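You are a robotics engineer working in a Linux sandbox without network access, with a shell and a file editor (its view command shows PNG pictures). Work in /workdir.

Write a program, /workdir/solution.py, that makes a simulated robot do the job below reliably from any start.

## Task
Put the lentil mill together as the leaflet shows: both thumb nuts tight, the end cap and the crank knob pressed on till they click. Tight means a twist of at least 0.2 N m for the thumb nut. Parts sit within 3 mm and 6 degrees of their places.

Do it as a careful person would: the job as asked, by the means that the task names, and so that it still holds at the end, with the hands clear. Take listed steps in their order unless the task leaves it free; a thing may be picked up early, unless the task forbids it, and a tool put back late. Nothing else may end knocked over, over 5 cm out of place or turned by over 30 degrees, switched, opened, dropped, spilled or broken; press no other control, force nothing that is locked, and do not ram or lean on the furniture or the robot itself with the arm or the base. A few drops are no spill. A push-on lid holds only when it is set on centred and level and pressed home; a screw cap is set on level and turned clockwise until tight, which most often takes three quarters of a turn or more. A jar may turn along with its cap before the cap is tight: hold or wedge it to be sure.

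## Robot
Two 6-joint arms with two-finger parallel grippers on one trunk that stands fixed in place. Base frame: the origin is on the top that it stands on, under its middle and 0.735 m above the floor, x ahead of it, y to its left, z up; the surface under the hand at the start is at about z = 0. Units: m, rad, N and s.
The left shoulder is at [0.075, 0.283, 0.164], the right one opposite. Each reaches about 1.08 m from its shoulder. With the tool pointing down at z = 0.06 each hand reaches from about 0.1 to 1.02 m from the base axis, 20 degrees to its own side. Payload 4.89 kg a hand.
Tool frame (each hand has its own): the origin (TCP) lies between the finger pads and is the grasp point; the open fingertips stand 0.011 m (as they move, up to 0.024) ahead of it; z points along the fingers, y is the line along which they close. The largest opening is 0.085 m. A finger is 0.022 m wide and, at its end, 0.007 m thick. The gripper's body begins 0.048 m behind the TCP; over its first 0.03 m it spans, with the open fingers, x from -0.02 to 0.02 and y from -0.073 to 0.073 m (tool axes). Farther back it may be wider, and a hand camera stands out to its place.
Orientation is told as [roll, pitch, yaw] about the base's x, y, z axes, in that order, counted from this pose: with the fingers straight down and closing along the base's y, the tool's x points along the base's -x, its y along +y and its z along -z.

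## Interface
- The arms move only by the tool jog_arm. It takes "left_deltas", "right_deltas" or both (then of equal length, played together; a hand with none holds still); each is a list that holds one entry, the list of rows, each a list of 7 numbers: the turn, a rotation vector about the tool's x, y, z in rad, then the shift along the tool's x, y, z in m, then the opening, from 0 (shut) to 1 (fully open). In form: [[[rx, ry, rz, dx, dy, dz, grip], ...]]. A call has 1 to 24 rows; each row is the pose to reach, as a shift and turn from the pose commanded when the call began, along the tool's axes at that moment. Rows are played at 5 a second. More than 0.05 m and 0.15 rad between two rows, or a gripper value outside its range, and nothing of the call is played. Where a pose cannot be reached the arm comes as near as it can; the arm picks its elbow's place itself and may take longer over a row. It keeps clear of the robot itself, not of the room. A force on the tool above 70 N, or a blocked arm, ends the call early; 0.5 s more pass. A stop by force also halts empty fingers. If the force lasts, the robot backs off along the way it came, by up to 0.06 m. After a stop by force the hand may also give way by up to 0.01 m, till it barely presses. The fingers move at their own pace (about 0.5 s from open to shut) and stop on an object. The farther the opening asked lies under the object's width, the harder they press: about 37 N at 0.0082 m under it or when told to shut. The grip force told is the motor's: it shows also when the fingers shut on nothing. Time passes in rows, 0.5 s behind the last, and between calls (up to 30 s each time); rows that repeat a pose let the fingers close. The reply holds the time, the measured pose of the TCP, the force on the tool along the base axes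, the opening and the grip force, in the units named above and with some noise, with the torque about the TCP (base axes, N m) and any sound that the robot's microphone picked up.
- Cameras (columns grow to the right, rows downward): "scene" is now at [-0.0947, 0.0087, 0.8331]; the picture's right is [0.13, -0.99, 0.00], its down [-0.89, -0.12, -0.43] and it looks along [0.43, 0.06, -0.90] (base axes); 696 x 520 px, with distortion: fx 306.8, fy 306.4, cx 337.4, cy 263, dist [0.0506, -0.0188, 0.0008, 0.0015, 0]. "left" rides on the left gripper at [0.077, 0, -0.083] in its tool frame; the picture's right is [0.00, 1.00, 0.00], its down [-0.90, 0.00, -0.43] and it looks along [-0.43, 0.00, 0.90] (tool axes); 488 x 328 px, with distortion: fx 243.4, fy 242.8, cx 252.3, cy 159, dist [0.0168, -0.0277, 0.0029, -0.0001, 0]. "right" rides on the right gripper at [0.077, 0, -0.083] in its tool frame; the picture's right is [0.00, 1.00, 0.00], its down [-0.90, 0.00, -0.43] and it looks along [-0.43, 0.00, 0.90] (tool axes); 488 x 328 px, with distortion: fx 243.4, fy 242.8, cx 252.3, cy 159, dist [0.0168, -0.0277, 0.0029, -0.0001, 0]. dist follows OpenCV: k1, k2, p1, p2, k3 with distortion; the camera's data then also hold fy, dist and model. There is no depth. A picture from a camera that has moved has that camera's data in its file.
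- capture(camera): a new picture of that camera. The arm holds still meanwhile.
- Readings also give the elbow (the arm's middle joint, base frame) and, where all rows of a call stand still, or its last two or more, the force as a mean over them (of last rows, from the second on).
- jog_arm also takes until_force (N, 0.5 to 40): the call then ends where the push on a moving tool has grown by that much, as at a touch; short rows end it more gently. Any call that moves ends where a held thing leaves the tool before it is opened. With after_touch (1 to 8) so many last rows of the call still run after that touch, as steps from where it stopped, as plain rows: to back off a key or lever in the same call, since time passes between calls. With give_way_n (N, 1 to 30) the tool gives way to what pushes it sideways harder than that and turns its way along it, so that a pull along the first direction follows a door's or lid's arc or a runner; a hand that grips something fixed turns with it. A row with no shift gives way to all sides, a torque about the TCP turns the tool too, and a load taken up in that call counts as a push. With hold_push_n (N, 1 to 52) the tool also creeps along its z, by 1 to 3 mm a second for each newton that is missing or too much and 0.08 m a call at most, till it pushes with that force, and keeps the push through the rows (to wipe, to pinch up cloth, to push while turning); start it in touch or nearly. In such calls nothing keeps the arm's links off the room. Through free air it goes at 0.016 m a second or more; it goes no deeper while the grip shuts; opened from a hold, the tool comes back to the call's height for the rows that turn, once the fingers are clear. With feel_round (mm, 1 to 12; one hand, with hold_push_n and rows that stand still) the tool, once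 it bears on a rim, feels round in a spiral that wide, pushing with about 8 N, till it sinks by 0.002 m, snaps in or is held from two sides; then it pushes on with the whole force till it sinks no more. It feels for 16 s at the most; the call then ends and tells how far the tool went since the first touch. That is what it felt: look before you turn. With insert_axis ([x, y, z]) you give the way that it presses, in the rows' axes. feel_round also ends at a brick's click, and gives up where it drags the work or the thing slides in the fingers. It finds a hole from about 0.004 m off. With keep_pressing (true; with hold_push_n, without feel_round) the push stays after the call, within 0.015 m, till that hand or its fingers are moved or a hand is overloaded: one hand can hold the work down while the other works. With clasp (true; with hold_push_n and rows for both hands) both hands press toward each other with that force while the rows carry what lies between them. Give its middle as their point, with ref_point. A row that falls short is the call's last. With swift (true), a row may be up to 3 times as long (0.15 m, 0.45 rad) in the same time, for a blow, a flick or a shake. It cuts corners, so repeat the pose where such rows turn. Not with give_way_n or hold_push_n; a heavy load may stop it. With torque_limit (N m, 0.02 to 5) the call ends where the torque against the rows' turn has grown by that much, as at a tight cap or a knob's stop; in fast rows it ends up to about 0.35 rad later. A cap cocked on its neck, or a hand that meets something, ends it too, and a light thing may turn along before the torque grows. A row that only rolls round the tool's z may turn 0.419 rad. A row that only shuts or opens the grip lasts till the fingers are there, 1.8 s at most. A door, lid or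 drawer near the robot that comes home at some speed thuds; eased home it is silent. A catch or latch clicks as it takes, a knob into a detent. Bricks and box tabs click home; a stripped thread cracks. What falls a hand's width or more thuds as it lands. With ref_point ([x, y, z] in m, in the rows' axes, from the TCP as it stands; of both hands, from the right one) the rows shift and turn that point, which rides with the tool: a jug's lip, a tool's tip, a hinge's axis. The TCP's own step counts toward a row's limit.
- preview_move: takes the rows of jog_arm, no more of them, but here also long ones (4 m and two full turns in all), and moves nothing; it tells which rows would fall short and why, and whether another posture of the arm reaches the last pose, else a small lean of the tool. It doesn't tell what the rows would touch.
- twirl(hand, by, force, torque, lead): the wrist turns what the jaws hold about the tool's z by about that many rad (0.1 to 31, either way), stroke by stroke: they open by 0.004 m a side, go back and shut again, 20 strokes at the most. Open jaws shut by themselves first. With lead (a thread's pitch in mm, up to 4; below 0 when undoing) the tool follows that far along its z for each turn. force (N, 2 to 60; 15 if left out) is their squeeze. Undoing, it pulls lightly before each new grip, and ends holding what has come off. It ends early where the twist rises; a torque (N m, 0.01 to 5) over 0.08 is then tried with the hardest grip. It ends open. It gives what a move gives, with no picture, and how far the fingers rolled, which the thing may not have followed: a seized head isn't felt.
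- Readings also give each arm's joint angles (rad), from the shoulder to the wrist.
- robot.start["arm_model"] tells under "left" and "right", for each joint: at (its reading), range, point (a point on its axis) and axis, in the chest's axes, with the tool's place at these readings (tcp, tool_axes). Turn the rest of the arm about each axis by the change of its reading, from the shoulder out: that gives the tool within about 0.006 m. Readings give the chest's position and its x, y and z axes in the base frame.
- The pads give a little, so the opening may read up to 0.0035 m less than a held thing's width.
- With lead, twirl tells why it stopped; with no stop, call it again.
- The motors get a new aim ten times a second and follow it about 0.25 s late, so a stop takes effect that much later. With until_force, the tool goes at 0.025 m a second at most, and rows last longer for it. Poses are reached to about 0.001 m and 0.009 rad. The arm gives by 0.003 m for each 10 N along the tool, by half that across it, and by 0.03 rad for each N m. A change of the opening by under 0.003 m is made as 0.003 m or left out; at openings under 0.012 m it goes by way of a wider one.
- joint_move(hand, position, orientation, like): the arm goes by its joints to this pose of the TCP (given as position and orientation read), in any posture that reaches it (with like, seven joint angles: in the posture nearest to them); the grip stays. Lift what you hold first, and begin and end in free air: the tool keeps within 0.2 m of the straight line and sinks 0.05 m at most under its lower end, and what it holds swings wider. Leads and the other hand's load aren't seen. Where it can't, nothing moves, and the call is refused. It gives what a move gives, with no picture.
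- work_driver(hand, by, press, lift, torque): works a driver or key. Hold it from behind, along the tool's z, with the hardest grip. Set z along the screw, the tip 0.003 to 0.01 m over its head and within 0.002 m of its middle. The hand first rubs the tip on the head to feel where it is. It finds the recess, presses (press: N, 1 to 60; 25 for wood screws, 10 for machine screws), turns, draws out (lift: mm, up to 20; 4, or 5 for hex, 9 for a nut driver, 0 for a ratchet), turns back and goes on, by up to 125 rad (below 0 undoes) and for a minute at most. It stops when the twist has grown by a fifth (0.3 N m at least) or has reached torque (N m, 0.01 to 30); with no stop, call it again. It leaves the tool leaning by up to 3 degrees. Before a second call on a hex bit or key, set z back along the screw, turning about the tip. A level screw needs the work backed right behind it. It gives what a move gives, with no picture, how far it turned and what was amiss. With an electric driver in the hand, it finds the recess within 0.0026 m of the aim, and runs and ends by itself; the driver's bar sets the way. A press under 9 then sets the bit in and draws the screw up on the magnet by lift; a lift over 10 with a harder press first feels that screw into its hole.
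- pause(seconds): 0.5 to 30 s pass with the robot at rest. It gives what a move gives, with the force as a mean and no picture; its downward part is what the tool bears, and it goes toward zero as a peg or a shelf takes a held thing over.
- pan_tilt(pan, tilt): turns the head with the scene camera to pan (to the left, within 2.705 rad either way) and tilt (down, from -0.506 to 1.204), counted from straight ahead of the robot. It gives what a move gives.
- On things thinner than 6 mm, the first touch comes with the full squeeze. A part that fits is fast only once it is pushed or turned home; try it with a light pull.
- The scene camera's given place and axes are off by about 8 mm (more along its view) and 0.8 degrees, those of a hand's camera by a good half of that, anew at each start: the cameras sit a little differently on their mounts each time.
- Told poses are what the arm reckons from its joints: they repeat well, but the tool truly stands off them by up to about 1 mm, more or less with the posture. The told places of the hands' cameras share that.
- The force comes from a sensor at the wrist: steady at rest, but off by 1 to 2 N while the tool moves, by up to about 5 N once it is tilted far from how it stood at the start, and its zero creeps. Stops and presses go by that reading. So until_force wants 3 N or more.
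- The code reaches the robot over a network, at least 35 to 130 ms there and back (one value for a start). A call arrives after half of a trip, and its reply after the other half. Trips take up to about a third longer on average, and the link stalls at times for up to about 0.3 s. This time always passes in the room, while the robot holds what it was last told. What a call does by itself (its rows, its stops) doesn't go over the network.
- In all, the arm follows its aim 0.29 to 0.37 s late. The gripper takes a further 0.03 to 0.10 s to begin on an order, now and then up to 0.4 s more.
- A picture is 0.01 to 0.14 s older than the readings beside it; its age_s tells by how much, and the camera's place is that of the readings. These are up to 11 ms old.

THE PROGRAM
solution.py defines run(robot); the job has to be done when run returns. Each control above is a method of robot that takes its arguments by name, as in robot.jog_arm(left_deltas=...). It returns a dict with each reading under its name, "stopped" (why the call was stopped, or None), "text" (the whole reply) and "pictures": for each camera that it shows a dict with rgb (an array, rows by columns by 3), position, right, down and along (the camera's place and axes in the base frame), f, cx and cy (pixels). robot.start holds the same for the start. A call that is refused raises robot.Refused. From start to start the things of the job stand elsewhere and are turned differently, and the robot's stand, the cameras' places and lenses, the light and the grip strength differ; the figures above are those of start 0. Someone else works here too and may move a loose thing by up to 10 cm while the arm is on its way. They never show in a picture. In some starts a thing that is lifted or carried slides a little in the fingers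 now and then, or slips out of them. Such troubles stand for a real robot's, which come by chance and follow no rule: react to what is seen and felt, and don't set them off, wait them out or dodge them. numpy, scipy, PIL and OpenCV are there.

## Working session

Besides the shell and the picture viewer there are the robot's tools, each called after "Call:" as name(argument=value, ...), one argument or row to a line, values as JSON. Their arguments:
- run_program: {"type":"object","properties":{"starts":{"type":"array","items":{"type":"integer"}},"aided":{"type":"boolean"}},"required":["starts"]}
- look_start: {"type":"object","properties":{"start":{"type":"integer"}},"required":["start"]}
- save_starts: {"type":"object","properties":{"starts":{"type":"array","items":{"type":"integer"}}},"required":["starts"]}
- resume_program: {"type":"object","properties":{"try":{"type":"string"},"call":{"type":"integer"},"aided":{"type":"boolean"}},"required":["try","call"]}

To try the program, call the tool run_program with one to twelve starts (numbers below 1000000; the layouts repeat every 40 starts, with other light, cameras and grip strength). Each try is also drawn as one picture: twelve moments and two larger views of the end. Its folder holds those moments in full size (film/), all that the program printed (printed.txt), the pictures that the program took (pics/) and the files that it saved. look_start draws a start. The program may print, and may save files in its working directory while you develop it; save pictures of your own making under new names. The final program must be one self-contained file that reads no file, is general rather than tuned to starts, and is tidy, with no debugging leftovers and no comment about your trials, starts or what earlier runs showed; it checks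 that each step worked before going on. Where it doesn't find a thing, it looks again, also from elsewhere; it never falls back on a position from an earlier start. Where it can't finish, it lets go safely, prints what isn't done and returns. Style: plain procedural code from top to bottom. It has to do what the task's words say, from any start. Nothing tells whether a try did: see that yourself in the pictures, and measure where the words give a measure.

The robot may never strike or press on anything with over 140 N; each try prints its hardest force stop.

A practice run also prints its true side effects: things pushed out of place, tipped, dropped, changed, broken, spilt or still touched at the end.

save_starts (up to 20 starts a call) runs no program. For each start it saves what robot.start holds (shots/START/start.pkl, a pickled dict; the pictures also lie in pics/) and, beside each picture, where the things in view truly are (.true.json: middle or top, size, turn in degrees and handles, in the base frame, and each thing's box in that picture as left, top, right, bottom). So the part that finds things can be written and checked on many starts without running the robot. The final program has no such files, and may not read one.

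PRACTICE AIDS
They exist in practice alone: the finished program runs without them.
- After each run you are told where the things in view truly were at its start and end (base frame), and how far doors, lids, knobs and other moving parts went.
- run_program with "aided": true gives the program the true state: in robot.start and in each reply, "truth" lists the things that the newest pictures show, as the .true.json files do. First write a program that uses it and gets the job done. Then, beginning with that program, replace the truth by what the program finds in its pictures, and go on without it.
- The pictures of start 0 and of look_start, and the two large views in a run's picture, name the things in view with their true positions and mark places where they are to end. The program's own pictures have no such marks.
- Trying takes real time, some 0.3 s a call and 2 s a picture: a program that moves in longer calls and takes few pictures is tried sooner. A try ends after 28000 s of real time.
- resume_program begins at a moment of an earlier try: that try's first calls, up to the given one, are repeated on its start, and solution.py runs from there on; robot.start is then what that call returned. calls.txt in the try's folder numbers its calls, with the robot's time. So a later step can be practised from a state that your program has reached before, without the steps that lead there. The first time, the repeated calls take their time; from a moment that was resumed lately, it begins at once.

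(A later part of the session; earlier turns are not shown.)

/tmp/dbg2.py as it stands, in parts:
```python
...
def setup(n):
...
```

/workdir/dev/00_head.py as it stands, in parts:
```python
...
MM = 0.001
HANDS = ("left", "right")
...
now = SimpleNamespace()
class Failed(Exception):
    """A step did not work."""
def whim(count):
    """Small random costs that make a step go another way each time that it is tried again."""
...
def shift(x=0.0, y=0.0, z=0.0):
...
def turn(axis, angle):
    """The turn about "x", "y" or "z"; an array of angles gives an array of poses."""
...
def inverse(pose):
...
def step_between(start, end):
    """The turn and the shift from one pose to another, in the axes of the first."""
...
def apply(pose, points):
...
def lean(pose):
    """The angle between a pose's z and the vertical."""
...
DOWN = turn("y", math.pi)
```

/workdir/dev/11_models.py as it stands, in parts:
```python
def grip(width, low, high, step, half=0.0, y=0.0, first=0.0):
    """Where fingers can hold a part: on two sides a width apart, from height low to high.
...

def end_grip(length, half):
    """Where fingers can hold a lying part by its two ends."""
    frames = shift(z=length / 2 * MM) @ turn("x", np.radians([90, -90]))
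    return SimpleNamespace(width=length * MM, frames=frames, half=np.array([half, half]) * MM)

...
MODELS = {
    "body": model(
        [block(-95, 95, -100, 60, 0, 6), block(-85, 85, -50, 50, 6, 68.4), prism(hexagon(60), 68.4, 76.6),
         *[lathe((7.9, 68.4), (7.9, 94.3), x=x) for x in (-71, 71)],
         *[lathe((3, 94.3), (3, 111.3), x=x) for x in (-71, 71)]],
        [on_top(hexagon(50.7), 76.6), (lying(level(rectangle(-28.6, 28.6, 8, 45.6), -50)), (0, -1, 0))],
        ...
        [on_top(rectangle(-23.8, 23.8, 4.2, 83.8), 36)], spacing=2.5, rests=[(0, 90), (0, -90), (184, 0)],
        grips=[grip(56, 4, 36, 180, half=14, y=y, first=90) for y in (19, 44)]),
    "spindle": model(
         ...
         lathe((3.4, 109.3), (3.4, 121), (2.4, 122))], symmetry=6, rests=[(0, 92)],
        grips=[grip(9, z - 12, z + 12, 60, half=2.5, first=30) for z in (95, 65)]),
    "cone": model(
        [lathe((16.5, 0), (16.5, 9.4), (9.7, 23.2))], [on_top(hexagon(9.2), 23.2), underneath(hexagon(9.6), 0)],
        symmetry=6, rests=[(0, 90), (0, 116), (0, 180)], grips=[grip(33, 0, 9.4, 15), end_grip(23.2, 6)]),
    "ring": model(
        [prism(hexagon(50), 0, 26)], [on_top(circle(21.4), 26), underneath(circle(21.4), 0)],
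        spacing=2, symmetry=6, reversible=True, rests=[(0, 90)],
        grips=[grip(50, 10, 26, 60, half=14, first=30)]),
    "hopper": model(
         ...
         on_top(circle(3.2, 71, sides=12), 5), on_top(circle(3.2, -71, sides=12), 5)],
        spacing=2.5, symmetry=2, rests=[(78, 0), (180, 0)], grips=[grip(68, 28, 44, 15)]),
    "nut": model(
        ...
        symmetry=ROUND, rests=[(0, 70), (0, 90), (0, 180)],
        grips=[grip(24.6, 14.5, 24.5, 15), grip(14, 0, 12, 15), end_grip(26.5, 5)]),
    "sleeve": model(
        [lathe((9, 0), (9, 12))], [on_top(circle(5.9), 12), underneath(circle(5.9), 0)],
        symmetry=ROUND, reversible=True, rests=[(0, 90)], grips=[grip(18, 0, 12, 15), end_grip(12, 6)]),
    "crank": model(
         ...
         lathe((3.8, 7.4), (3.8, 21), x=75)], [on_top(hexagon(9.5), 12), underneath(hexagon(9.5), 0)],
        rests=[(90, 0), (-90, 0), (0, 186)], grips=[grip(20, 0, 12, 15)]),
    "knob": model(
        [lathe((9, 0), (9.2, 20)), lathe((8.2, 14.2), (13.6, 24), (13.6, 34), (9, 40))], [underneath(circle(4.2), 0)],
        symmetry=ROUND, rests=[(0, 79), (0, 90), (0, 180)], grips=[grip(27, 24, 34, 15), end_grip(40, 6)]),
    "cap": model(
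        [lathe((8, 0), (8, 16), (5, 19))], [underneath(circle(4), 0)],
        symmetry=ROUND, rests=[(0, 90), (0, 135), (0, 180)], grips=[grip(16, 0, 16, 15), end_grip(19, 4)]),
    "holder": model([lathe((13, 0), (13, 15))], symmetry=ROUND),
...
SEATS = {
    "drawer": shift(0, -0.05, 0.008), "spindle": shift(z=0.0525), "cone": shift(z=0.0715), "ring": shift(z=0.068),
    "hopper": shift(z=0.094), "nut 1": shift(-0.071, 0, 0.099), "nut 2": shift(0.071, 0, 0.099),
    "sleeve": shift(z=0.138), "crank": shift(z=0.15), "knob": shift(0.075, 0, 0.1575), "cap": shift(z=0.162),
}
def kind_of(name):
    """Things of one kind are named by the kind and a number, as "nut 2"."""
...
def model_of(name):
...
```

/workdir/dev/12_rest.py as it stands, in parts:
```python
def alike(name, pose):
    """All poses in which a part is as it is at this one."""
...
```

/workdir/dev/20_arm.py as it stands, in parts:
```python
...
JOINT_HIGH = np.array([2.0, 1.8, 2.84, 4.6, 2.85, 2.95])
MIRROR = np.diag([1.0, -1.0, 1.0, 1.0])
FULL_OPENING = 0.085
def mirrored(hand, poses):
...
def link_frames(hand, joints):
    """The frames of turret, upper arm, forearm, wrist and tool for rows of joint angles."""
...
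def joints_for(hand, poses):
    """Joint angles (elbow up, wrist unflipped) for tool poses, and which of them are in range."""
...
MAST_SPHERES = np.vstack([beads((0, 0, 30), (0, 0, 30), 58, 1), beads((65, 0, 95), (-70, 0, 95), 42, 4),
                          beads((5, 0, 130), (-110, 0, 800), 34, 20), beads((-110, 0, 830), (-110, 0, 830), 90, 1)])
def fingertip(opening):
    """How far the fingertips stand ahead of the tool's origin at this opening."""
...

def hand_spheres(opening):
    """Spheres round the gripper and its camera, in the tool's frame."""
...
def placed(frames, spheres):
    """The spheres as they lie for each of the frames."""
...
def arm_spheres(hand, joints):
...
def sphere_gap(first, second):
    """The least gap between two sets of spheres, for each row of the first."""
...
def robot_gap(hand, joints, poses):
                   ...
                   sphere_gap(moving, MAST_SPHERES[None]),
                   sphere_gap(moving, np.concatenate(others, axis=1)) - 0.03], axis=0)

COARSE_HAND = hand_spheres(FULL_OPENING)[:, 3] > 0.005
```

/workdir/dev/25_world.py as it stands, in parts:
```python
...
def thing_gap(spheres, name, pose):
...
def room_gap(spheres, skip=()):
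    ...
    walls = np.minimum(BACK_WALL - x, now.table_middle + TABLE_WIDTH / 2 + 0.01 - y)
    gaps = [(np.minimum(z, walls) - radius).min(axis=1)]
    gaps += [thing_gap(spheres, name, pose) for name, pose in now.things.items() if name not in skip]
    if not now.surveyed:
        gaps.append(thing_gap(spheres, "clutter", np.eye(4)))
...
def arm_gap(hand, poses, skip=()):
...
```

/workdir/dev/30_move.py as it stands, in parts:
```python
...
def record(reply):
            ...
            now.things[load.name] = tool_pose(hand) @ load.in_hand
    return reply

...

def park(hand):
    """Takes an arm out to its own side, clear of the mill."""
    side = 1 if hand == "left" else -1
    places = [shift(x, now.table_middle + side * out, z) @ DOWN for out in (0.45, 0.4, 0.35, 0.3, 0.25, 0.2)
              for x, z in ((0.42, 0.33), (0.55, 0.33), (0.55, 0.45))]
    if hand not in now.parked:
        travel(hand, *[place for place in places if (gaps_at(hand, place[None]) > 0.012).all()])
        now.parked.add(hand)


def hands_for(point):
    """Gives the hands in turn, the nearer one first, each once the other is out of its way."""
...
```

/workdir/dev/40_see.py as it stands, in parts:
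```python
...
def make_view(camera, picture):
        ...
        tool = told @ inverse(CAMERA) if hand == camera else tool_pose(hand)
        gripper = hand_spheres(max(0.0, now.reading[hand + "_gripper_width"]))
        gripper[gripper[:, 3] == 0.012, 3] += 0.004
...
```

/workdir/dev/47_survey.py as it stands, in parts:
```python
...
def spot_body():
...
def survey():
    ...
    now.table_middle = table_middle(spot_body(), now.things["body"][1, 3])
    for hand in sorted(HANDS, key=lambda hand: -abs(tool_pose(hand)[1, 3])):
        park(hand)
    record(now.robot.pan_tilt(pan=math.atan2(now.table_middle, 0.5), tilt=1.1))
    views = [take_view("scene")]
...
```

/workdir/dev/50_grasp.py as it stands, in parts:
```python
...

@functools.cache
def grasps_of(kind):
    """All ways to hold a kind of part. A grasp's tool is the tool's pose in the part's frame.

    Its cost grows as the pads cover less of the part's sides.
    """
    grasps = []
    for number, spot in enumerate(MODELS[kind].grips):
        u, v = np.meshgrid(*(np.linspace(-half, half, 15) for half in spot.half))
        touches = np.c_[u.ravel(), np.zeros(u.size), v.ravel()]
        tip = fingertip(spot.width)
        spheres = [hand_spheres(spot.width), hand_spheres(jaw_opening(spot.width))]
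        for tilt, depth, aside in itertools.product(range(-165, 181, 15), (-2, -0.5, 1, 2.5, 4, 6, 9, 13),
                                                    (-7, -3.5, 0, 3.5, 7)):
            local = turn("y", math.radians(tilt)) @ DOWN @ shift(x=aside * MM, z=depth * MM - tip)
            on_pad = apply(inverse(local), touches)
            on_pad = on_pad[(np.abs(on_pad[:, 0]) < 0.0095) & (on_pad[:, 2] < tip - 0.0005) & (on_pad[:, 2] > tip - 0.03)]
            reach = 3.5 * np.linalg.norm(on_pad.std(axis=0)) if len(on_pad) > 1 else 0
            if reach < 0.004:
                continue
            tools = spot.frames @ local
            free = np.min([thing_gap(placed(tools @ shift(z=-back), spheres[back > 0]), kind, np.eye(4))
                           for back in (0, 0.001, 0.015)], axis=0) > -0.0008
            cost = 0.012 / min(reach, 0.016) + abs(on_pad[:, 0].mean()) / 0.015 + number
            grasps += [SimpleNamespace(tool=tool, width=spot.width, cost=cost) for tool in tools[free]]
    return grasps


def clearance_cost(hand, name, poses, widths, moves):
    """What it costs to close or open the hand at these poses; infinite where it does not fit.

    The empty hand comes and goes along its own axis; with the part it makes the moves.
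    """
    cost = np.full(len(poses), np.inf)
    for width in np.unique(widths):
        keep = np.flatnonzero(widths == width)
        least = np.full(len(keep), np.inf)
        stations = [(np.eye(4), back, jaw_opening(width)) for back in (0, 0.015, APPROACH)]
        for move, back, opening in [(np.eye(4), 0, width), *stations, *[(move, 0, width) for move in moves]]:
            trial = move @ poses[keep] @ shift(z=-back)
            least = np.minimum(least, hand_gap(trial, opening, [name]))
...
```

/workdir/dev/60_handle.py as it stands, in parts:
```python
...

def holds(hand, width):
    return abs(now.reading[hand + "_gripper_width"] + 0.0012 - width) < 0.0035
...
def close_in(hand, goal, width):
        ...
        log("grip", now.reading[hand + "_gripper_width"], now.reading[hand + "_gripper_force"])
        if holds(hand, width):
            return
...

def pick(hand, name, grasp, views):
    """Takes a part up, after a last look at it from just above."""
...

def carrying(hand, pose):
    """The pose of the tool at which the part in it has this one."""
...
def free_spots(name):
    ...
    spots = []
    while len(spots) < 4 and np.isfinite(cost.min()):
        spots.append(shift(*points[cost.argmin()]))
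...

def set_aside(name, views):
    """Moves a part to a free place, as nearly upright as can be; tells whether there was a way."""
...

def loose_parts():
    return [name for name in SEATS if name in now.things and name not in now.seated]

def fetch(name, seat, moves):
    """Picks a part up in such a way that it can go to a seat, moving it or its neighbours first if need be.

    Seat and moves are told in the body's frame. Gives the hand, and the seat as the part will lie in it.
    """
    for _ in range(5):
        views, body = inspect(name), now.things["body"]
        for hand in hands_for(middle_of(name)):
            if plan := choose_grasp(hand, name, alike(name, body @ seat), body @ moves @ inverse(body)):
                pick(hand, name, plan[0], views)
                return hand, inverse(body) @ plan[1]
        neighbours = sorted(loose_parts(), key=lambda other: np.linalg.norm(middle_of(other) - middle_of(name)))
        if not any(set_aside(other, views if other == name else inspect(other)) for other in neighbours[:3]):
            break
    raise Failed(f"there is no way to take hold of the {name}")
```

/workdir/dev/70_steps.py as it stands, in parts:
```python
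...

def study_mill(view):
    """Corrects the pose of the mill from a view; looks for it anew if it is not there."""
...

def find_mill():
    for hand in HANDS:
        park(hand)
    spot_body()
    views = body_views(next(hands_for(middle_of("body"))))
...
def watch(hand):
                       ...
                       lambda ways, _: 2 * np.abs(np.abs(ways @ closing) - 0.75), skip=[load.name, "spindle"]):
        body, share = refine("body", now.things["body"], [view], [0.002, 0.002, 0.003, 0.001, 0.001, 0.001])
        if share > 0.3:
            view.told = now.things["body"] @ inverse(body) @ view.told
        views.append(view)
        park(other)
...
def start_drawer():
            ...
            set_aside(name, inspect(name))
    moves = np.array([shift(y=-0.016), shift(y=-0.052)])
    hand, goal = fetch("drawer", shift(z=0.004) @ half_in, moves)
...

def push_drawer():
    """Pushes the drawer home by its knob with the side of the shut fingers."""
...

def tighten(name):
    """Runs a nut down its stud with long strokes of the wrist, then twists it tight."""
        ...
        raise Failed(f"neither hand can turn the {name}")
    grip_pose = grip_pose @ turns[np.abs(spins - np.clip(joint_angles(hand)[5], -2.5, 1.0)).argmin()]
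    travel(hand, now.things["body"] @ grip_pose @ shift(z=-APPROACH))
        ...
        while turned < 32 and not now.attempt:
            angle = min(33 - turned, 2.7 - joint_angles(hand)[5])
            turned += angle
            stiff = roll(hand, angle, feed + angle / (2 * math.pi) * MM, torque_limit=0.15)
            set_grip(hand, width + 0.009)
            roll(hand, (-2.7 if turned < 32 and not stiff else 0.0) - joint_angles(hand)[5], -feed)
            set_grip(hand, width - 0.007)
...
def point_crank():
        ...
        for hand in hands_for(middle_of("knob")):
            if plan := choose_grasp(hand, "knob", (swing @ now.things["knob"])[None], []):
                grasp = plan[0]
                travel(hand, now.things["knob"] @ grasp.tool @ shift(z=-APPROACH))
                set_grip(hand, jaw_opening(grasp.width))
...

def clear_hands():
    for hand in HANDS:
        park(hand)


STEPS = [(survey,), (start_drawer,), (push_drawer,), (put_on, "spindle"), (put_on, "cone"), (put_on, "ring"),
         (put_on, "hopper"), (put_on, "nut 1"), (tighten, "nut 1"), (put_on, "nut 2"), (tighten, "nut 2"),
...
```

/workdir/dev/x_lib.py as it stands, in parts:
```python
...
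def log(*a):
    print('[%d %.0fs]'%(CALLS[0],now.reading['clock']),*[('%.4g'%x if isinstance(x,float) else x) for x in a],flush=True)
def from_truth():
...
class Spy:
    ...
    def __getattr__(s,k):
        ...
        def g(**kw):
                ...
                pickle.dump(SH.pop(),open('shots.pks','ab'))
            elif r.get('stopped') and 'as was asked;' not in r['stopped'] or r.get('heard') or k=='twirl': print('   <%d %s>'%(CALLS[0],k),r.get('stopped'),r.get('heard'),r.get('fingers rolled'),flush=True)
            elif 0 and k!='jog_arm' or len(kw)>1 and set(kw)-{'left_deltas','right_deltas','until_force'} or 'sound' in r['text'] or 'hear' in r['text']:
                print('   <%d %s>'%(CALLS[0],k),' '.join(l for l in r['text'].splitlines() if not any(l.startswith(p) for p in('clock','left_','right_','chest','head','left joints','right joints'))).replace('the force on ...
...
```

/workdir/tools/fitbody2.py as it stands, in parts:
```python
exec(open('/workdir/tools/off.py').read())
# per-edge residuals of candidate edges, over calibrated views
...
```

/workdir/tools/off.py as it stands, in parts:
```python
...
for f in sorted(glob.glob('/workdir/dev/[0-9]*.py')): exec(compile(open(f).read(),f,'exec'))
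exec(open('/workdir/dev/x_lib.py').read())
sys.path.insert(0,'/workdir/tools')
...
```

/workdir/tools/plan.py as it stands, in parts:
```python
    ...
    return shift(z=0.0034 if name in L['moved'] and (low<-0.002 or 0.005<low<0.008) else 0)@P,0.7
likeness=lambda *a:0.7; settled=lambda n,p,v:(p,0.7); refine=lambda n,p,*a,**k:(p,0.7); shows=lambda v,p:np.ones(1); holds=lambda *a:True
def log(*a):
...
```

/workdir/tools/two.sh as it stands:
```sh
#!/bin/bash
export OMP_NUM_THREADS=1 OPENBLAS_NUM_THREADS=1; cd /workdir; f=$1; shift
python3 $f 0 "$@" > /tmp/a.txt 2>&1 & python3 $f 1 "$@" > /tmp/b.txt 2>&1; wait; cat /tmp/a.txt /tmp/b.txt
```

```bash
cd /workdir && python3 - <<'E'
import re
def sub(f,a,b,n=1):
    s=open(f).read(); assert s.count(a)>=1,(f,a); open(f,'w').write(s.replace(a,b) if n==0 else s.replace(a,b,n))
def cut(f,a,b,new):
    s=open(f).read(); i=s.index(a); j=s.index(b,i) if b else len(s); open(f,'w').write(s[:i]+new+s[j:])
f='dev/11_models.py'; g=f if 'def grip(' in open(f).read() else 'dev/10_solid.py'
cut(g,'def grip(','def end_grip(','''def grip(width, low, high, turns=(0,), half=0.0, y=0.0):
    """Where fingers can hold a part: on two sides a width apart, from height low to high.

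    They close along the part's y, turned by one of the turns (degrees) and as its symmetry allows.
    Flat sides reach half to either side of the middle; round ones are touched along a line.
    """
    frames = shift(0, y * MM, (low + high) / 2 * MM) @ turn("z", np.radians(turns))
    return SimpleNamespace(width=width * MM, frames=frames, half=np.array([half, (high - low) / 2]) * MM,
                           tilts=range(-165, 181, 15))


''')
sub(g,'half=np.array([half, half]) * MM)','half=np.array([half, half]) * MM, tilts=range(0, 60, 15))')
sub(f,'grip(56, 4, 36, 180, half=14, y=y, first=90)','grip(56, 4, 36, (90, 270), half=14, y=y)')
sub(f,'grip(9, z - 12, z + 12, 60, half=2.5, first=30)','grip(9, z - 12, z + 12, [30], half=2.5)')
sub(f,'grip(33, 0, 9.4, 15)','grip(33, 0, 9.4, range(0, 60, 15))')
sub(f,'rests=[(0, 90)],\n        grips=[grip(50, 10, 26, 60, half=14, first=30)]','rests=[(0, 90)], grips=[grip(50, 10, 26, [30], half=14)]')
sub(f,'grip(68, 28, 44, 15)','grip(68, 28, 44, range(0, 180, 15))')
sub(f,'grip(24.6, 14.5, 24.5, 15), grip(14, 0, 12, 15)','grip(24.6, 14.5, 24.5), grip(14, 0, 12)')
sub(f,'grip(18, 0, 12, 15)','grip(18, 0, 12)'); sub(f,'grip(20, 0, 12, 15)','grip(20, 0, 12, range(0, 360, 15))')
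sub(f,'grip(27, 24, 34, 15)','grip(27, 24, 34)'); sub(f,'grip(16, 0, 16, 15)','grip(16, 0, 16)')
sub('dev/20_arm.py','def hand_spheres(opening):','@functools.lru_cache(maxsize=64)\ndef hand_spheres(opening):')
sub('dev/40_see.py','gripper = hand_spheres(max(0.0, now.reading[hand + "_gripper_width"]))','gripper = hand_spheres(max(0.0, now.reading[hand + "_gripper_width"])).copy()')
sub('dev/25_world.py','''    gaps += [thing_gap(spheres, name, pose) for name, pose in now.things.items() if name not in skip]
''','''    low, high = (spheres[..., :3] - spheres[..., 3:]).min(axis=(0, 1)), (spheres[..., :3] + spheres[..., 3:]).max(axis=(0, 1))
    for name, pose in now.things.items():
        corners = apply(pose, model_of(name).corners)
        if name not in skip and np.maximum(corners.min(axis=0) - high, low - corners.max(axis=0)).max() < 0.05:
            gaps.append(thing_gap(spheres, name, pose))
''')
sub('dev/25_world.py','gaps = [(np.minimum(z, walls) - radius).min(axis=1)]','gaps = [(np.minimum(z, walls) - radius).min(axis=1, initial=0.05)]')
cut('dev/30_move.py','def park(','def hands_for(','''def park(hand):
    """Raises an arm high above its shoulder, where it hides nothing and is in nobody's way."""
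    if hand not in now.parked:
        travel(hand, mirrored(hand, shift(0.16, -0.22, 0.68) @ turn("z", 0.5) @ DOWN))
        now.parked.add(hand)


''')
cut('dev/50_grasp.py','@functools.cache',None,'''@functools.cache
def grasps_of(kind):
    """All ways to hold a kind of part: the tool's poses in its frame, the widths, and costs.

    The cost grows as the pads cover less of the part's sides.
    """
    grasps = []
    for number, spot in enumerate(MODELS[kind].grips):
        u, v = np.meshgrid(*(np.linspace(-half, half, 15) for half in spot.half))
        touches = np.c_[u.ravel(), np.zeros(u.size), v.ravel()]
        tip = fingertip(spot.width)
        spheres = [hand_spheres(spot.width), hand_spheres(jaw_opening(spot.width))]
        for tilt, depth, aside in itertools.product(spot.tilts, (-2, -0.5, 1, 2.5, 4, 6, 9, 13), (-7, -3.5, 0, 3.5, 7)):
            local = turn("y", math.radians(tilt)) @ DOWN @ shift(x=aside * MM, z=depth * MM - tip)
            on_pad = apply(inverse(local), touches)
            on_pad = on_pad[(np.abs(on_pad[:, 0]) < 0.0095) & (on_pad[:, 2] < tip - 0.0005) & (on_pad[:, 2] > tip - 0.03)]
            reach = 3.5 * np.linalg.norm(on_pad.std(axis=0)) if len(on_pad) > 1 else 0
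            if reach < 0.004:
                continue
            tools = spot.frames @ local
            free = np.min([thing_gap(placed(tools @ shift(z=-back), spheres[back > 0]), kind, np.eye(4))
                           for back in (0, 0.001, 0.015)], axis=0) > -0.0008
            cost = 0.012 / min(reach, 0.016) + abs(on_pad[:, 0].mean()) / 0.015 + number
            grasps += [(tool, spot.width, cost) for tool in tools[free]]
    return tuple(map(np.array, zip(*grasps)))


def clearance_cost(hand, name, poses, width, moves):
    """What it costs to close or open the hand at these poses; infinite where it does not fit.

    The empty hand comes and goes along its own axis; with the part it makes the moves.
    """
    cost, keep, least = np.full(len(poses), np.inf), np.arange(len(poses)), np.full(len(poses), 0.004)
    stations = [(np.eye(4), back, jaw_opening(width)) for back in (0, 0.015, APPROACH)]
    for move, back, opening in [(np.eye(4), 0, width), *stations, *[(move, 0, width) for move in moves]]:
        if len(keep):
            trial = move @ poses[keep] @ shift(z=-back)
            least = np.minimum(least, hand_gap(trial, opening, [name]))
            good = least > 0.0012
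            if back == APPROACH or opening == width:
                good[good] = arm_gap(hand, trial[good], [name]) > 0.003
            keep, least = keep[good], least[good]
    cost[keep] = 0.001 / least - 0.25
    return cost


def posture_cost(hand, poses, width):
    """Low for a tool that points down with the wrist in mid range; infinite if it is in the table."""
    cost, spheres = np.full(len(poses), np.inf), hand_spheres(width)
    keep = np.flatnonzero(poses[:, 2, 2] < 0.1)
    for outer in (spheres[spheres[:, 3] == 0], spheres[spheres[:, 3] > 0.005]):
        keep = keep[(poses[keep, 2, :3] @ outer[:, :3].T + poses[keep, 2, 3:] - outer[:, 3]).min(axis=1) > 0.0012]
    joints, fits = joints_for(hand, poses[keep])
    cost[keep] = 0.5 * (1 + poses[keep, 2, 2]) + 0.08 * joints[:, 5] ** 2 + 0.3 * (joints[:, 4] - math.pi / 2) ** 2
    cost[keep[~fits]] = np.inf
    return cost


def best_stance(hand, name, poses, tools, widths, moves):
    """For each grasp, the least that it costs at any of these poses of the part, and that pose."""
    least, which = np.full(len(tools), np.inf), np.zeros(len(tools), int)
    for width in np.unique(widths):
        alike_wide = np.flatnonzero(widths == width)
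        for some in np.array_split(alike_wide, math.ceil(len(alike_wide) / 250)):
            rough = np.array([posture_cost(hand, pose @ tools[some], width) for pose in poses])
            for row, cost in zip(np.argsort(rough, axis=0), np.sort(rough, axis=0)):
                hopeful = cost < least[some] - 0.1
                if not hopeful.any():
                    break
                numbers, row = some[hopeful], row[hopeful]
                cost = cost[hopeful] + clearance_cost(hand, name, poses[row] @ tools[numbers], width, moves)
                better = cost < least[numbers]
                least[numbers[better]], which[numbers[better]] = cost[better], row[better]
    return least, poses[which]


def holds_on(hand, name, pose):
    """Those grasps by which a hand can take a part up from a pose, the best ones first."""
    tools, widths, costs = grasps_of(kind_of(name))
    cost, stances = best_stance(hand, name, alike(name, pose), tools, widths, LIFTS)
    cost += costs + 2 * whim(len(cost))
    order = np.argsort(cost)[:np.isfinite(cost).sum()]
    return inverse(pose) @ stances[order] @ tools[order], widths[order], cost[order]


def choose_grasp(hand, name, holds, goals, moves):
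    """The best of the holds that takes a part to one of the goals, with that goal; or None.

    The moves are changes of pose, in the base frame, that the part must be free to make from its goal.
    """
    best = None
    for first in range(0, len(holds[0]), 100):
        tools, widths, costs = (column[first:first + 100] for column in holds)
        if best and best.cost < costs[0] + 0.2:
            break
        cost, stances = best_stance(hand, name, goals, tools, widths, moves)
        k = (cost + costs).argmin()
        if cost[k] + costs[k] < (best.cost if best else np.inf):
            best = SimpleNamespace(hand=hand, tool=tools[k], width=widths[k], cost=cost[k] + costs[k], goal=stances[k])
    return best


''')
E
cat > /tmp/r.py <<'E'
import sys; C_=sys.argv[1:]; sys.argv=sys.argv[:1]
exec(open('/tmp/dbg2.py').read())
for n in range(40)[int(C_[0])::2]:
    setup(n)
    for name in SEATS:
        if name not in now.things: continue
        c=middle_of(name)
        if min(np.hypot(c[0]-.06,abs(c[1])-.42)-0.22,np.hypot(*c[:2])-0.2)>0: continue
        r=[]; t0=time.time()
        for h in HANDS:
            now.parked.discard(h); park(h); H=holds_on(h,name,now.things[name]); r.append((len(H[2]),round(H[2].min(initial=99),1)))
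        if max(a[0] for a in r)<15 or min(a[1] for a in r)>3: print(n,name,c,'lean %.0f'%math.degrees(lean(now.things[name])),r,'%.1fs'%(time.time()-t0),flush=True)
E
sed -i 's/export OMP_NUM_THREADS=1/export MALLOC_MMAP_THRESHOLD_=1000000000 MALLOC_TRIM_THRESHOLD_=1000000000 OMP_NUM_THREADS=1/' tools/two.sh; time tools/two.sh /tmp/r.py
```

```text
NO WAY ['setup', 'clear_hands', 'park'] left None
   start pos [ 0.56 -0.02  0.34] z [-0. -0. -1.] j [0.52 0.39 1.12 1.51 1.57 0.52] True gaps [50. 35.] hand {} load None links {} robot 63
   goal pos [0.16 0.22 0.68] z [ 0. -0. -1.] j [ 0.46 -0.25  0.74  0.49  1.57 -0.04] True gaps [ 50.   -10.02] hand {} load None links {} robot 61
Traceback (most recent call last):
  File "<string>", line 12, in travel
  File "/workdir/dev/30_move.py", line 147, in travel
    raise Failed(f"there is no clear way for the {hand} arm")
Failed: there is no clear way for the left arm

During handling of the above exception, another exception occurred:

Traceback (most recent call last):
  File "/tmp/r.py", line 4, in <module>
    setup(n)
    ~~~~~^^^
  File "<string>", line 8, in setup
  File "/workdir/dev/70_steps.py", line 355, in clear_hands
    park(hand)
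    ~~~~^^^^^^
  File "/workdir/dev/30_move.py", line 153, in park
    travel(hand, mirrored(hand, shift(0.16, -0.22, 0.68) @ turn("z", 0.5) @ DOWN))
    ~~~~~~^^^^^^^^^^^^^^^^^^^^^^^^^^^^^^^^^^^^^^^^^^^^^^^^^^^^^^^^^^^^^^^^^^^^^^^^
  File "<string>", line 16, in travel
Stop
NO WAY ['setup', 'clear_hands', 'park'] left None
   start pos [ 0.56 -0.04  0.33] z [ 0.  0. -1.] j [0.55 0.43 1.09 1.52 1.57 0.55] True gaps [50. 35.] hand {} load None links {} robot 63
   goal pos [0.16 0.22 0.68] z [ 0. -0. -1.] j [ 0.46 -0.25  0.74  0.49  1.57 -0.04] True gaps [ 50.   -10.02] hand {} load None links {} robot 61
Traceback (most recent call last):
  File "<string>", line 12, in travel
  File "/workdir/dev/30_move.py", line 147, in travel
    raise Failed(f"there is no clear way for the {hand} arm")
Failed: there is no clear way for the left arm

During handling of the above exception, another exception occurred:

Traceback (most recent call last):
  File "/tmp/r.py", line 4, in <module>
    setup(n)
    ~~~~~^^^
  File "<string>", line 8, in setup
  File "/workdir/dev/70_steps.py", line 355, in clear_hands
    park(hand)
    ~~~~^^^^^^
  File "/workdir/dev/30_move.py", line 153, in park
    travel(hand, mirrored(hand, shift(0.16, -0.22, 0.68) @ turn("z", 0.5) @ DOWN))
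    ~~~~~~^^^^^^^^^^^^^^^^^^^^^^^^^^^^^^^^^^^^^^^^^^^^^^^^^^^^^^^^^^^^^^^^^^^^^^^^
  File "<string>", line 16, in travel
Stop
real	1m30.676s
user	1m57.102s
sys	0m0.811s
```

View /workdir/runs/025_start17/film.png

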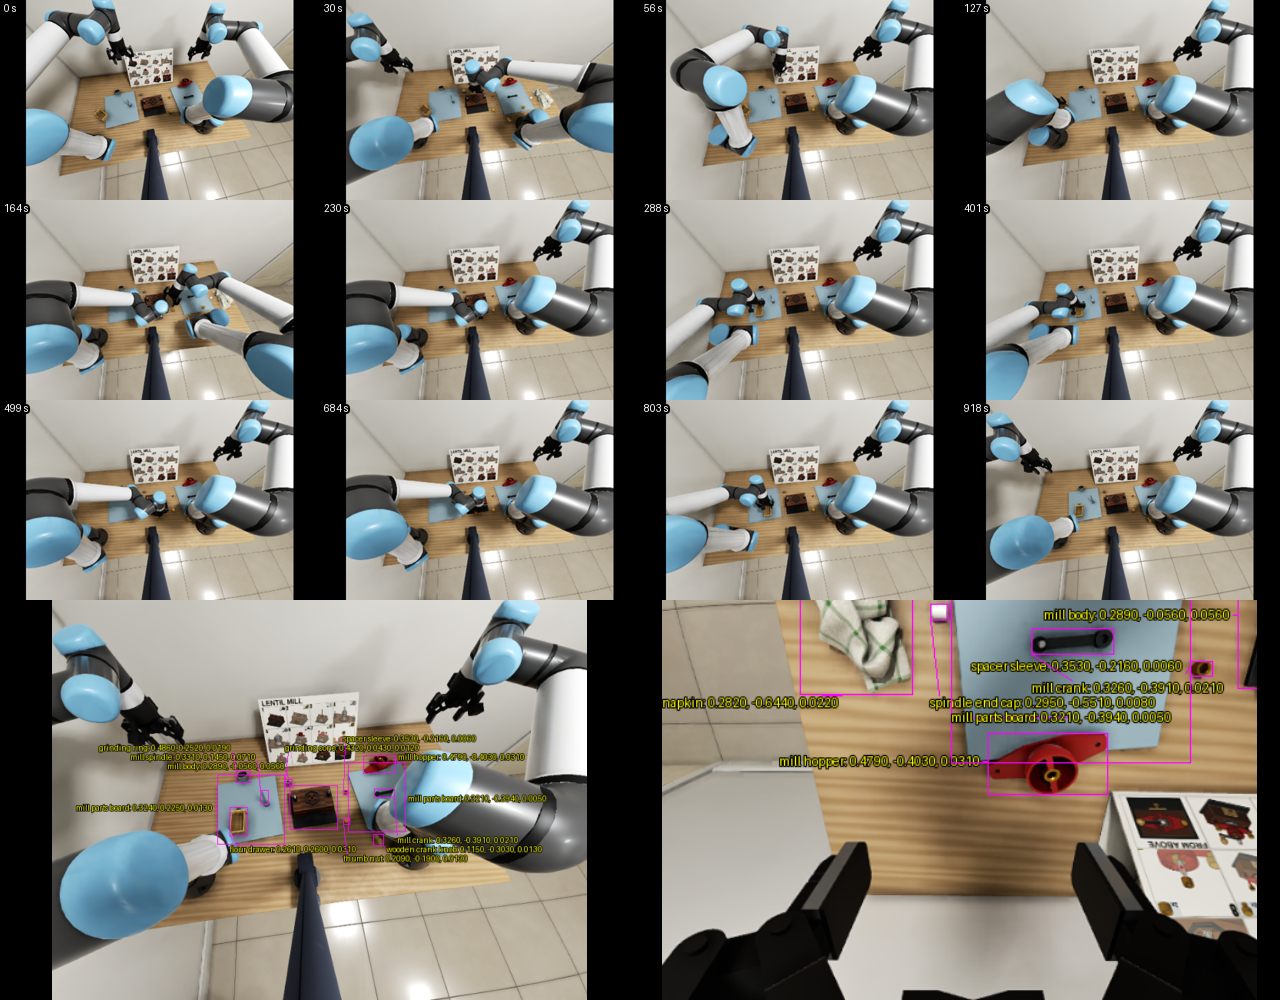

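```bash
cd /workdir && cat > tools/ed.py <<'E'
def sub(f,a,b,n=1):
    f='/workdir/dev/'+f; s=open(f).read(); assert s.count(a)>=1,(f,a); open(f,'w').write(s.replace(a,b) if n==0 else s.replace(a,b,n))
def cut(f,a,b,new):
    f='/workdir/dev/'+f; s=open(f).read(); i=s.index(a); j=s.index(b,i) if b else len(s); open(f,'w').write(s[:i]+new+s[j:])
E
python3 - <<'E'
exec(open('/workdir/tools/ed.py').read())
sub('30_move.py','travel(hand, mirrored(hand, shift(0.16, -0.22, 0.68) @ turn("z", 0.5) @ DOWN))','travel(hand, link_frames(hand, PARKED)[-1][0])')
sub('20_arm.py','MIRROR =','PARKED = np.array([[0.3, -0.15, 0.8, 0.65, 2.3, 0.0]])\nMIRROR =')
exec(open('/workdir/tools/off.py').read())
print(link_frames('right',PARKED)[-1][0])
E
time tools/two.sh /tmp/r.py
```

```text
[[-0.96 -0.22  0.2   0.33]
 [-0.3   0.71 -0.64 -0.37]
 [-0.   -0.67 -0.75  0.72]
 [ 0.    0.    0.    1.  ]]
NO WAY ['setup', 'clear_hands', 'park'] left None
   start pos [0.56 0.34 0.34] z [ 0.  0. -1.] j [-0.11 -0.02  1.6   1.58  1.57 -0.11] True gaps [50. 35.] hand {} load None links {} robot 63
   goal pos [0.33 0.37 0.72] z [ 0.2   0.64 -0.75] j [ 0.3  -0.15  0.8   0.65  2.3  -0.  ] True gaps [50.   -0.29] hand {} load None links {} robot -0
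Traceback (most recent call last):
  File "<string>", line 12, in travel
  File "/workdir/dev/30_move.py", line 147, in travel
    raise Failed(f"there is no clear way for the {hand} arm")
Failed: there is no clear way for the left arm

During handling of the above exception, another exception occurred:

Traceback (most recent call last):
  File "/tmp/r.py", line 4, in <module>
    setup(n)
    ~~~~~^^^
  File "<string>", line 8, in setup
  File "/workdir/dev/70_steps.py", line 355, in clear_hands
    park(hand)
    ~~~~^^^^^^
  File "/workdir/dev/30_move.py", line 153, in park
    travel(hand, link_frames(hand, PARKED)[-1][0])
    ~~~~~~^^^^^^^^^^^^^^^^^^^^^^^^^^^^^^^^^^^^^^^^
  File "<string>", line 16, in travel
Stop
NO WAY ['setup', 'clear_hands', 'park'] left None
   start pos [0.52 0.2  0.31] z [ 0. -0. -1.] j [0.17 0.   1.65 1.66 1.57 0.17] True gaps [50. 35.] hand {} load None links {} robot 63
   goal pos [0.33 0.37 0.72] z [ 0.2   0.64 -0.75] j [ 0.3  -0.15  0.8   0.65  2.3  -0.  ] True gaps [50.   -0.29] hand {} load None links {} robot -0
Traceback (most recent call last):
  File "<string>", line 12, in travel
  File "/workdir/dev/30_move.py", line 147, in travel
    raise Failed(f"there is no clear way for the {hand} arm")
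Failed: there is no clear way for the left arm

During handling of the above exception, another exception occurred:

Traceback (most recent call last):
  File "/tmp/r.py", line 4, in <module>
    setup(n)
    ~~~~~^^^
  File "<string>", line 8, in setup
  File "/workdir/dev/70_steps.py", line 355, in clear_hands
    park(hand)
    ~~~~^^^^^^
  File "/workdir/dev/30_move.py", line 153, in park
    travel(hand, link_frames(hand, PARKED)[-1][0])
    ~~~~~~^^^^^^^^^^^^^^^^^^^^^^^^^^^^^^^^^^^^^^^^
  File "<string>", line 16, in travel
Stop
real	0m0.701s
user	0m1.157s
sys	0m0.126s
```

```bash
cd /workdir && sed -i 's/PARKED = np.array(\[\[0.3, -0.15, 0.8, 0.65, 2.3, 0.0\]\])/PARKED = np.array([[0.3, -0.15, 0.8, 0.35, 2.15, 0.0]])/' dev/20_arm.py && time tools/two.sh /tmp/r.py 2>&1 | cut -c1-220 | head -20
```

```text
NO WAY ['setup', 'clear_hands', 'park'] left None
   start pos [0.56 0.34 0.34] z [ 0.  0. -1.] j [-0.11 -0.02  1.6   1.58  1.57 -0.11] True gaps [50. 35.] hand {} load None links {} robot 63
   goal pos [0.26 0.36 0.67] z [-0.07  0.6  -0.8 ] j [ 0.3  -0.15  0.8   0.35  2.15 -0.  ] True gaps [ 50.   -10.96] hand {} load None links {} robot -11
Traceback (most recent call last):
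  File "<string>", line 12, in travel
  File "/workdir/dev/30_move.py", line 147, in travel
    raise Failed(f"there is no clear way for the {hand} arm")
Failed: there is no clear way for the left arm

During handling of the above exception, another exception occurred:

Traceback (most recent call last):
  File "/tmp/r.py", line 4, in <module>
    setup(n)
    ~~~~~^^^
  File "<string>", line 8, in setup
  File "/workdir/dev/70_steps.py", line 355, in clear_hands
    park(hand)
    ~~~~^^^^^^
  File "/workdir/dev/30_move.py", line 153, in park
real	0m0.659s
user	0m1.135s
sys	0m0.107s
```

```bash
cd /workdir && sed -i 's/PARKED = np.array(\[\[0.3, -0.15, 0.8, 0.35, 2.15, 0.0\]\])/PARKED = np.array([[0.3, -0.15, 0.8, 0.85, 2.15, 0.0]])/' dev/20_arm.py && python3 -c "
exec(open('/workdir/tools/off.py').read())
print(link_frames('right',PARKED)[-1][0])"; time tools/two.sh /tmp/r.py 2>&1 | cut -c1-220 | head -12
```

```text
[[-0.94 -0.14  0.32  0.36]
 [-0.29  0.83 -0.47 -0.33]
 [-0.2  -0.54 -0.82  0.72]
 [ 0.    0.    0.    1.  ]]
28 cap [ 0.16 -0.32  0.01] lean 87 [(0, 99.0), (0, 99.0)] 0.4s
30 cap [ 0.15 -0.34  0.01] lean 0 [(0, 99.0), (0, 99.0)] 0.5s
real	1m35.261s
user	2m48.117s
sys	0m0.599s
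```

```bash
cd /workdir && cat > /tmp/r2.py <<'E'
import sys; C_=sys.argv[1:]; sys.argv=sys.argv[:1]
exec(open('/tmp/dbg2.py').read())
def parts(hand,poses):
    joints,f=joints_for(hand,poses)
    turret, upper, fore, wrist, last = arm_spheres(hand, joints)
    gripper = placed(poses, hand_spheres(FULL_OPENING)[COARSE_HAND]); far_end = np.concatenate([wrist, last, gripper], axis=1); other = other_hand(hand)
    others = arm_spheres(other, joint_angles(other)[None]); moving = np.concatenate([upper, fore, far_end], axis=1)
    return np.c_[sphere_gap(far_end, turret),sphere_gap(far_end, upper),sphere_gap(gripper, fore),sphere_gap(moving, MAST_SPHERES[None]),sphere_gap(moving,others[0]),sphere_gap(moving,np.concatenate(others[1:],axis=1))]*1000
for a in C_:
    n,name=a.split(':'); name=name.replace('_',' '); setup(int(n)); T,W,K=grasps_of(kind_of(name))
    print(a,{o:round(np.linalg.norm(middle_of(o)-middle_of(name))*1000) for o in now.things if o!=name and np.linalg.norm(middle_of(o)-middle_of(name))<0.13})
    for h in HANDS:
      for w in np.unique(W):
        P=(alike(name,now.things[name])[:,None]@T[W==w]).reshape(-1,4,4); P=P[np.isfinite(posture_cost(h,P,w))]
        if not len(P): continue
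        n0=len(P); P=P[hand_gap(P,jaw_opening(w),[name])>0.0012]
        if not len(P): print(h,w,n0,0); continue
        g=parts(h,P); m=(g-[19,19,18,0,30,30]).min(1); k=m.argmax(); print(h,w,n0,len(P),g[k].round(),P[k][:3,2],'arm',arm_gap(h,P[k][None])*1000,'lift',arm_gap(h,LIFTS[1]@P[k][None])*1000)
E
python3 -W ignore /tmp/r2.py 28:cap 30:cap
```

```text
28:cap {'nut 2': 103}
left 0.016 121 2 [548. 255.  67. -24. -34. -25.] [ 0.23  0.18 -0.96] arm [-63.69] lift [-56.16]
left 0.019 864 148 [551. 255.  67. -24. -25. -18.] [ 0.23  0.18 -0.96] arm [-55.07] lift [-61.59]
right 0.016 70 0
right 0.019 352 0
30:cap {'sleeve': 101}
left 0.016 2826 485 [523. 255. 103.  29.  25. 107.] [-0.49 -0.1  -0.87] arm [-4.8] lift [6.3]
right 0.016 698 40 [  8.  40.  72. 143. 425. 401.] [-0.49 -0.1  -0.87] arm [-10.83] lift [-11.38]
```

```bash
cd /workdir && python3 - <<'E'
exec(open('/workdir/tools/ed.py').read())
sub('20_arm.py','np.concatenate(others, axis=1)) - 0.03]','np.concatenate(others, axis=1)) - 0.02]')
sub('11_models.py','end_grip(19, 4)','end_grip(19, 5)')
cut('60_handle.py','def pick(','def carrying(','''def pick(name, grasp, views):
    """Takes a part up, after a last look at it from just above."""
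    hand = grasp.hand
    travel(hand, now.things[name] @ grasp.tool @ shift(z=-APPROACH))
    set_grip(hand, jaw_opening(grasp.width))
    view = take_view(hand)
    pose, _ = settled(name, now.things[name], [*views, view])
    share = refine(name, pose, [view], [0.02, 0.02, 0.02, 0.0005, 0.0005, 0.0005], (2, 1.5))[1]
    log("pregrasp", name, hand, share, step_between(now.things[name], pose) * 1000, "tool", (pose @ grasp.tool)[:3, 2], grasp.width, grasp.cost)
    if share < 0.2 and shows(view, apply(pose, model_of(name).inside)).mean() > 0.6:
        raise Failed(f"the {name} is no longer where it was")
    now.things[name] = pose
    close_in(hand, pose @ grasp.tool, grasp.width)
    now.load[hand] = SimpleNamespace(name=name, in_hand=inverse(grasp.tool), width=grasp.width, way_out=None)
    go_straight(hand, LIFTS[-1] @ tool_pose(hand), 0.4)


''')
sub('60_handle.py','while len(spots) < 4','while len(spots) < 6')
cut('60_handle.py','def set_aside(','def loose_parts(','''def set_aside(name, views, is_handy=lambda pose: True):
    """Moves a part to a free place where it lies handy, as nearly upright as can be; tells whether it could."""
    for hand in hands_for(middle_of(name)):
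        holds = holds_on(hand, name, now.things[name])
        for goals in places_for(name):
            while grasp := choose_grasp(hand, name, holds, goals, LIFTS):
                if is_handy(grasp.goal):
                    log("aside", name, hand, grasp.goal[:3, 3], lean(now.things[name]), lean(grasp.goal))
                    pick(name, grasp, views)
                    set_down(hand, grasp.goal)
                    return True
                goals = goals[goals[:, :3, 2] @ grasp.goal[:3, 2] < 0.6]
    return False


def put_back(hand):
    """Gets rid of the part in a hand: on a free place if it can, else straight below."""
    load = now.load[hand]
    if load.way_out is not None:
        feel_to(hand, load.way_out, 20, 0.004)
        load.way_out = None
    hold = inverse(load.in_hand)[None], np.array([load.width]), np.zeros(1)
    for goals in places_for(load.name):
        grasp = choose_grasp(hand, load.name, hold, goals, LIFTS)
        if grasp and way_to(hand, LIFTS[-1] @ carrying(hand, grasp.goal)) is not None:
            return set_down(hand, grasp.goal)
    feel_to(hand, shift(z=-middle_of(load.name)[2]) @ now.aim[hand], 4, 0.003)
    back_off(hand, load.width)


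''')
cut('60_handle.py','def fetch(',None,'''def fetch(name, seat, moves):
    """Picks a part up in such a way that it can go to a seat, moving it or its neighbours first if need be.

    Seat and moves are told in the body's frame. Gives the hand, and the seat as the part will lie in it.
    """
    def grasp_from(pose, hand):
        body = now.things["body"]
        return choose_grasp(hand, name, holds_on(hand, name, pose), alike(name, body @ seat), body @ moves @ inverse(body))

    def is_handy(pose):
        return any(grasp_from(pose, hand) for hand in HANDS)

    def turns_over(pose):
        return abs(lean(pose) - lean(now.things[name])) > 0.5

    for _ in range(5):
        views = inspect(name)
        for hand in hands_for(middle_of(name)):
            if grasp := grasp_from(now.things[name], hand):
                pick(name, grasp, views)
                return hand, inverse(now.things["body"]) @ grasp.goal
        clear_hands()
        gaps = {other: np.linalg.norm(middle_of(other) - middle_of(name)) - model_of(other).radius
                for other in loose_parts() if other != name}
        neighbours = [other for other in sorted(gaps, key=gaps.get) if gaps[other] < 0.07]
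        if not (set_aside(name, views, is_handy) or set_aside(name, views, turns_over)
                or any(set_aside(other, inspect(other)) for other in neighbours)):
            break
    raise Failed(f"there is no way to take hold of the {name}")


''')
sub('50_grasp.py','for first in range(0, len(holds[0]), 100):','for first in range(0, len(holds[0]) if len(goals) else 0, 100):')
cut('70_steps.py','def clear_hands(','STEPS =','')
sub('30_move.py','def hands_for(','''def clear_hands():
    for hand in sorted(HANDS, key=lambda hand: -abs(tool_pose(hand)[1, 3])):
        park(hand)


def hands_for(''')
sub('47_survey.py','''    for hand in sorted(HANDS, key=lambda hand: -abs(tool_pose(hand)[1, 3])):
        park(hand)
''','    clear_hands()\n')
sub('70_steps.py','''    for hand in HANDS:
        park(hand)
    spot_body()''','''    clear_hands()
    spot_body()''')
cut('70_steps.py','def study_mill(','def find_mill(','''def mill_seen(view):
    """The pose of the mill in a view; as it was if too little shows. Notes when it is not there."""
    body = now.things["body"]
    if len(outline(view, MODELS["body"], inverse(camera_pose(view)) @ body, ["body"])) < 50:
        return body
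    pose, share = refine("body", body, [view], [0.002, 0.002, 0.006, 0.002, 0.002, 0.001], (5, 3, 2, 1.5))
    log("mill", share, step_between(body, pose) * 1000)
    if share < 0.25:
        now.mill_lost = True
        raise Failed("the mill is no longer where it was")
    return pose


def study_mill(view):
    move_mill(mill_seen(view))


''')
cut('70_steps.py','        body, share = refine("body", now.things["body"], [view], [0.002, 0.002, 0.003','        views.append(view)','''        view.told = now.things["body"] @ inverse(mill_seen(view)) @ view.told
''')
cut('70_steps.py','    moves = np.array([shift(y=-0.016), shift(y=-0.052)])','def push_drawer(','''    moves = np.array([shift(y=-0.016), shift(y=-0.052), shift(0, -0.06, 0.02)])
    hand, goal = fetch("drawer", shift(z=0.002) @ half_in, moves)
    hover(hand, moves[-1] @ goal)
    go_straight(hand, carrying(hand, now.things["body"] @ shift(z=0.002) @ moves[1] @ goal), 0.5)
    feel_to(hand, shift(z=-0.008) @ now.aim[hand], 3, 0.0008)
    goal[2, 3] = (inverse(now.things["body"]) @ now.things["drawer"])[2, 3] + 0.0008
    log("plate", goal[2, 3] * 1000, force_on(hand))
    slide_in(hand, goal, moves[1] @ goal)
    leave_on(hand, shift(y=0.003) @ half_in)


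''')
sub('70_steps.py','''            angle = min(33 - turned, 2.7 - joint_angles(hand)[5])
''','''            angle = min(33 - turned, 2.7 - spin_of(hand))
''')
sub('70_steps.py','else 0.0) - joint_angles(hand)[5], -feed)','else 0.0) - spin_of(hand), -feed)')
sub('70_steps.py','''def tighten(name):''','''def spin_of(hand):
    """How far the wrist is rolled about the tool's axis."""
    return joint_angles(hand)[5] * (1 if hand == "right" else -1)


def tighten(name):''')
sub('70_steps.py','np.clip(joint_angles(hand)[5], -2.5, 1.0)','np.clip(joint_angles(hand)[5], -2.0, 2.0)')
sub('70_steps.py','''            if plan := choose_grasp(hand, "knob", (swing @ now.things["knob"])[None], []):
                grasp = plan[0]
''','''            holds = holds_on(hand, "knob", now.things["knob"])
            if grasp := choose_grasp(hand, "knob", holds, (swing @ now.things["knob"])[None], []):
''')
sub('60_handle.py','def holds(hand, width):','def has_hold(hand, width):'); sub('60_handle.py','if holds(hand, width):','if has_hold(hand, width):')
sub('x_lib.py',"""    print('[%d %.0fs]'%(CALLS[0],now.reading['clock']),*[('%.4g'%x if isinstance(x,float) else x) for x in a],flush=True)""","""    with open('log.txt','a') as f: print('[%d %.0fs]'%(CALLS[0],now.reading['clock']),*[('%.4g'%x if isinstance(x,float) else x) for x in a],file=f)""")
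sub('x_lib.py',"print('   <%d %s>'%(CALLS[0],k),r.get('stopped'),r.get('heard'),r.get('fingers rolled'),flush=True)","log('  <%s>'%k,r.get('stopped'),r.get('heard'),r.get('fingers rolled'))")
cut('x_lib.py',"            elif 0 and","            return r","")
open('/workdir/dev/x_run.py','w').write('''import builtins
def print(*a,**k):
    if 'file' in k: return builtins.print(*a,**k)
    log('!!',*a)
_run,_persist=run,persist
def persist(step,*a):
    now.tag=tag='_'.join([step.__name__,*a]).replace(' ','')
    ok=_persist(step,*a)
    if ok: checkpoint(tag)
    else: builtins.print('FAILED',tag)
    return ok
def run(robot): _run(Spy(robot))
''')
E
sed -i 's/; holds=lambda \*a:True/; has_hold=lambda *a:True; mill_seen=lambda v:now.things["body"]/' tools/plan.py; time tools/two.sh tools/plan.py 20 7 1 4 5 0 8 13
```

```text
20: 62p 643/37s
/workdir/dev/30_move.py:35: UserWarning: Gimbal lock detected. Setting third angle to zero since it is not possible to uniquely determine all angles.
  stopped = record(now.robot.jog_arm(**{hand + "_deltas": [rows]}, **options))["stopped"]
1: [cap r 134>90] 65p 730/26s
5: -cone 57p 630/17s
8: 62p 671/21s
/workdir/dev/30_move.py:35: UserWarning: Gimbal lock detected. Setting third angle to zero since it is not possible to uniquely determine all angles.
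  stopped = record(now.robot.jog_arm(**{hand + "_deltas": [rows]}, **options))["stopped"]
7: [nut 1 r 180>70] (nut 1 4.5) 65p 722/40s
4: -sleeve 57p 625/18s
0: [knob l 102>79] 65p 697/24s
13: 62p 673/20s
real	1m42.676s
user	3m20.812s
sys	0m0.535s
```

```bash
cd /workdir
tools/build.sh dev/x_lib.py dev/x_run.py && (export MALLOC_MMAP_THRESHOLD_=1000000000 MALLOC_TRIM_THRESHOLD_=1000000000 OMP_NUM_THREADS=1 OPENBLAS_NUM_THREADS=1; nohup sh -c 'nice python3 -W ignore tools/plan.py 0; nice python3 -W ignore tools/plan.py 1' > /tmp/plan_all.txt 2>&1 &)
```

```text
(no output)
```

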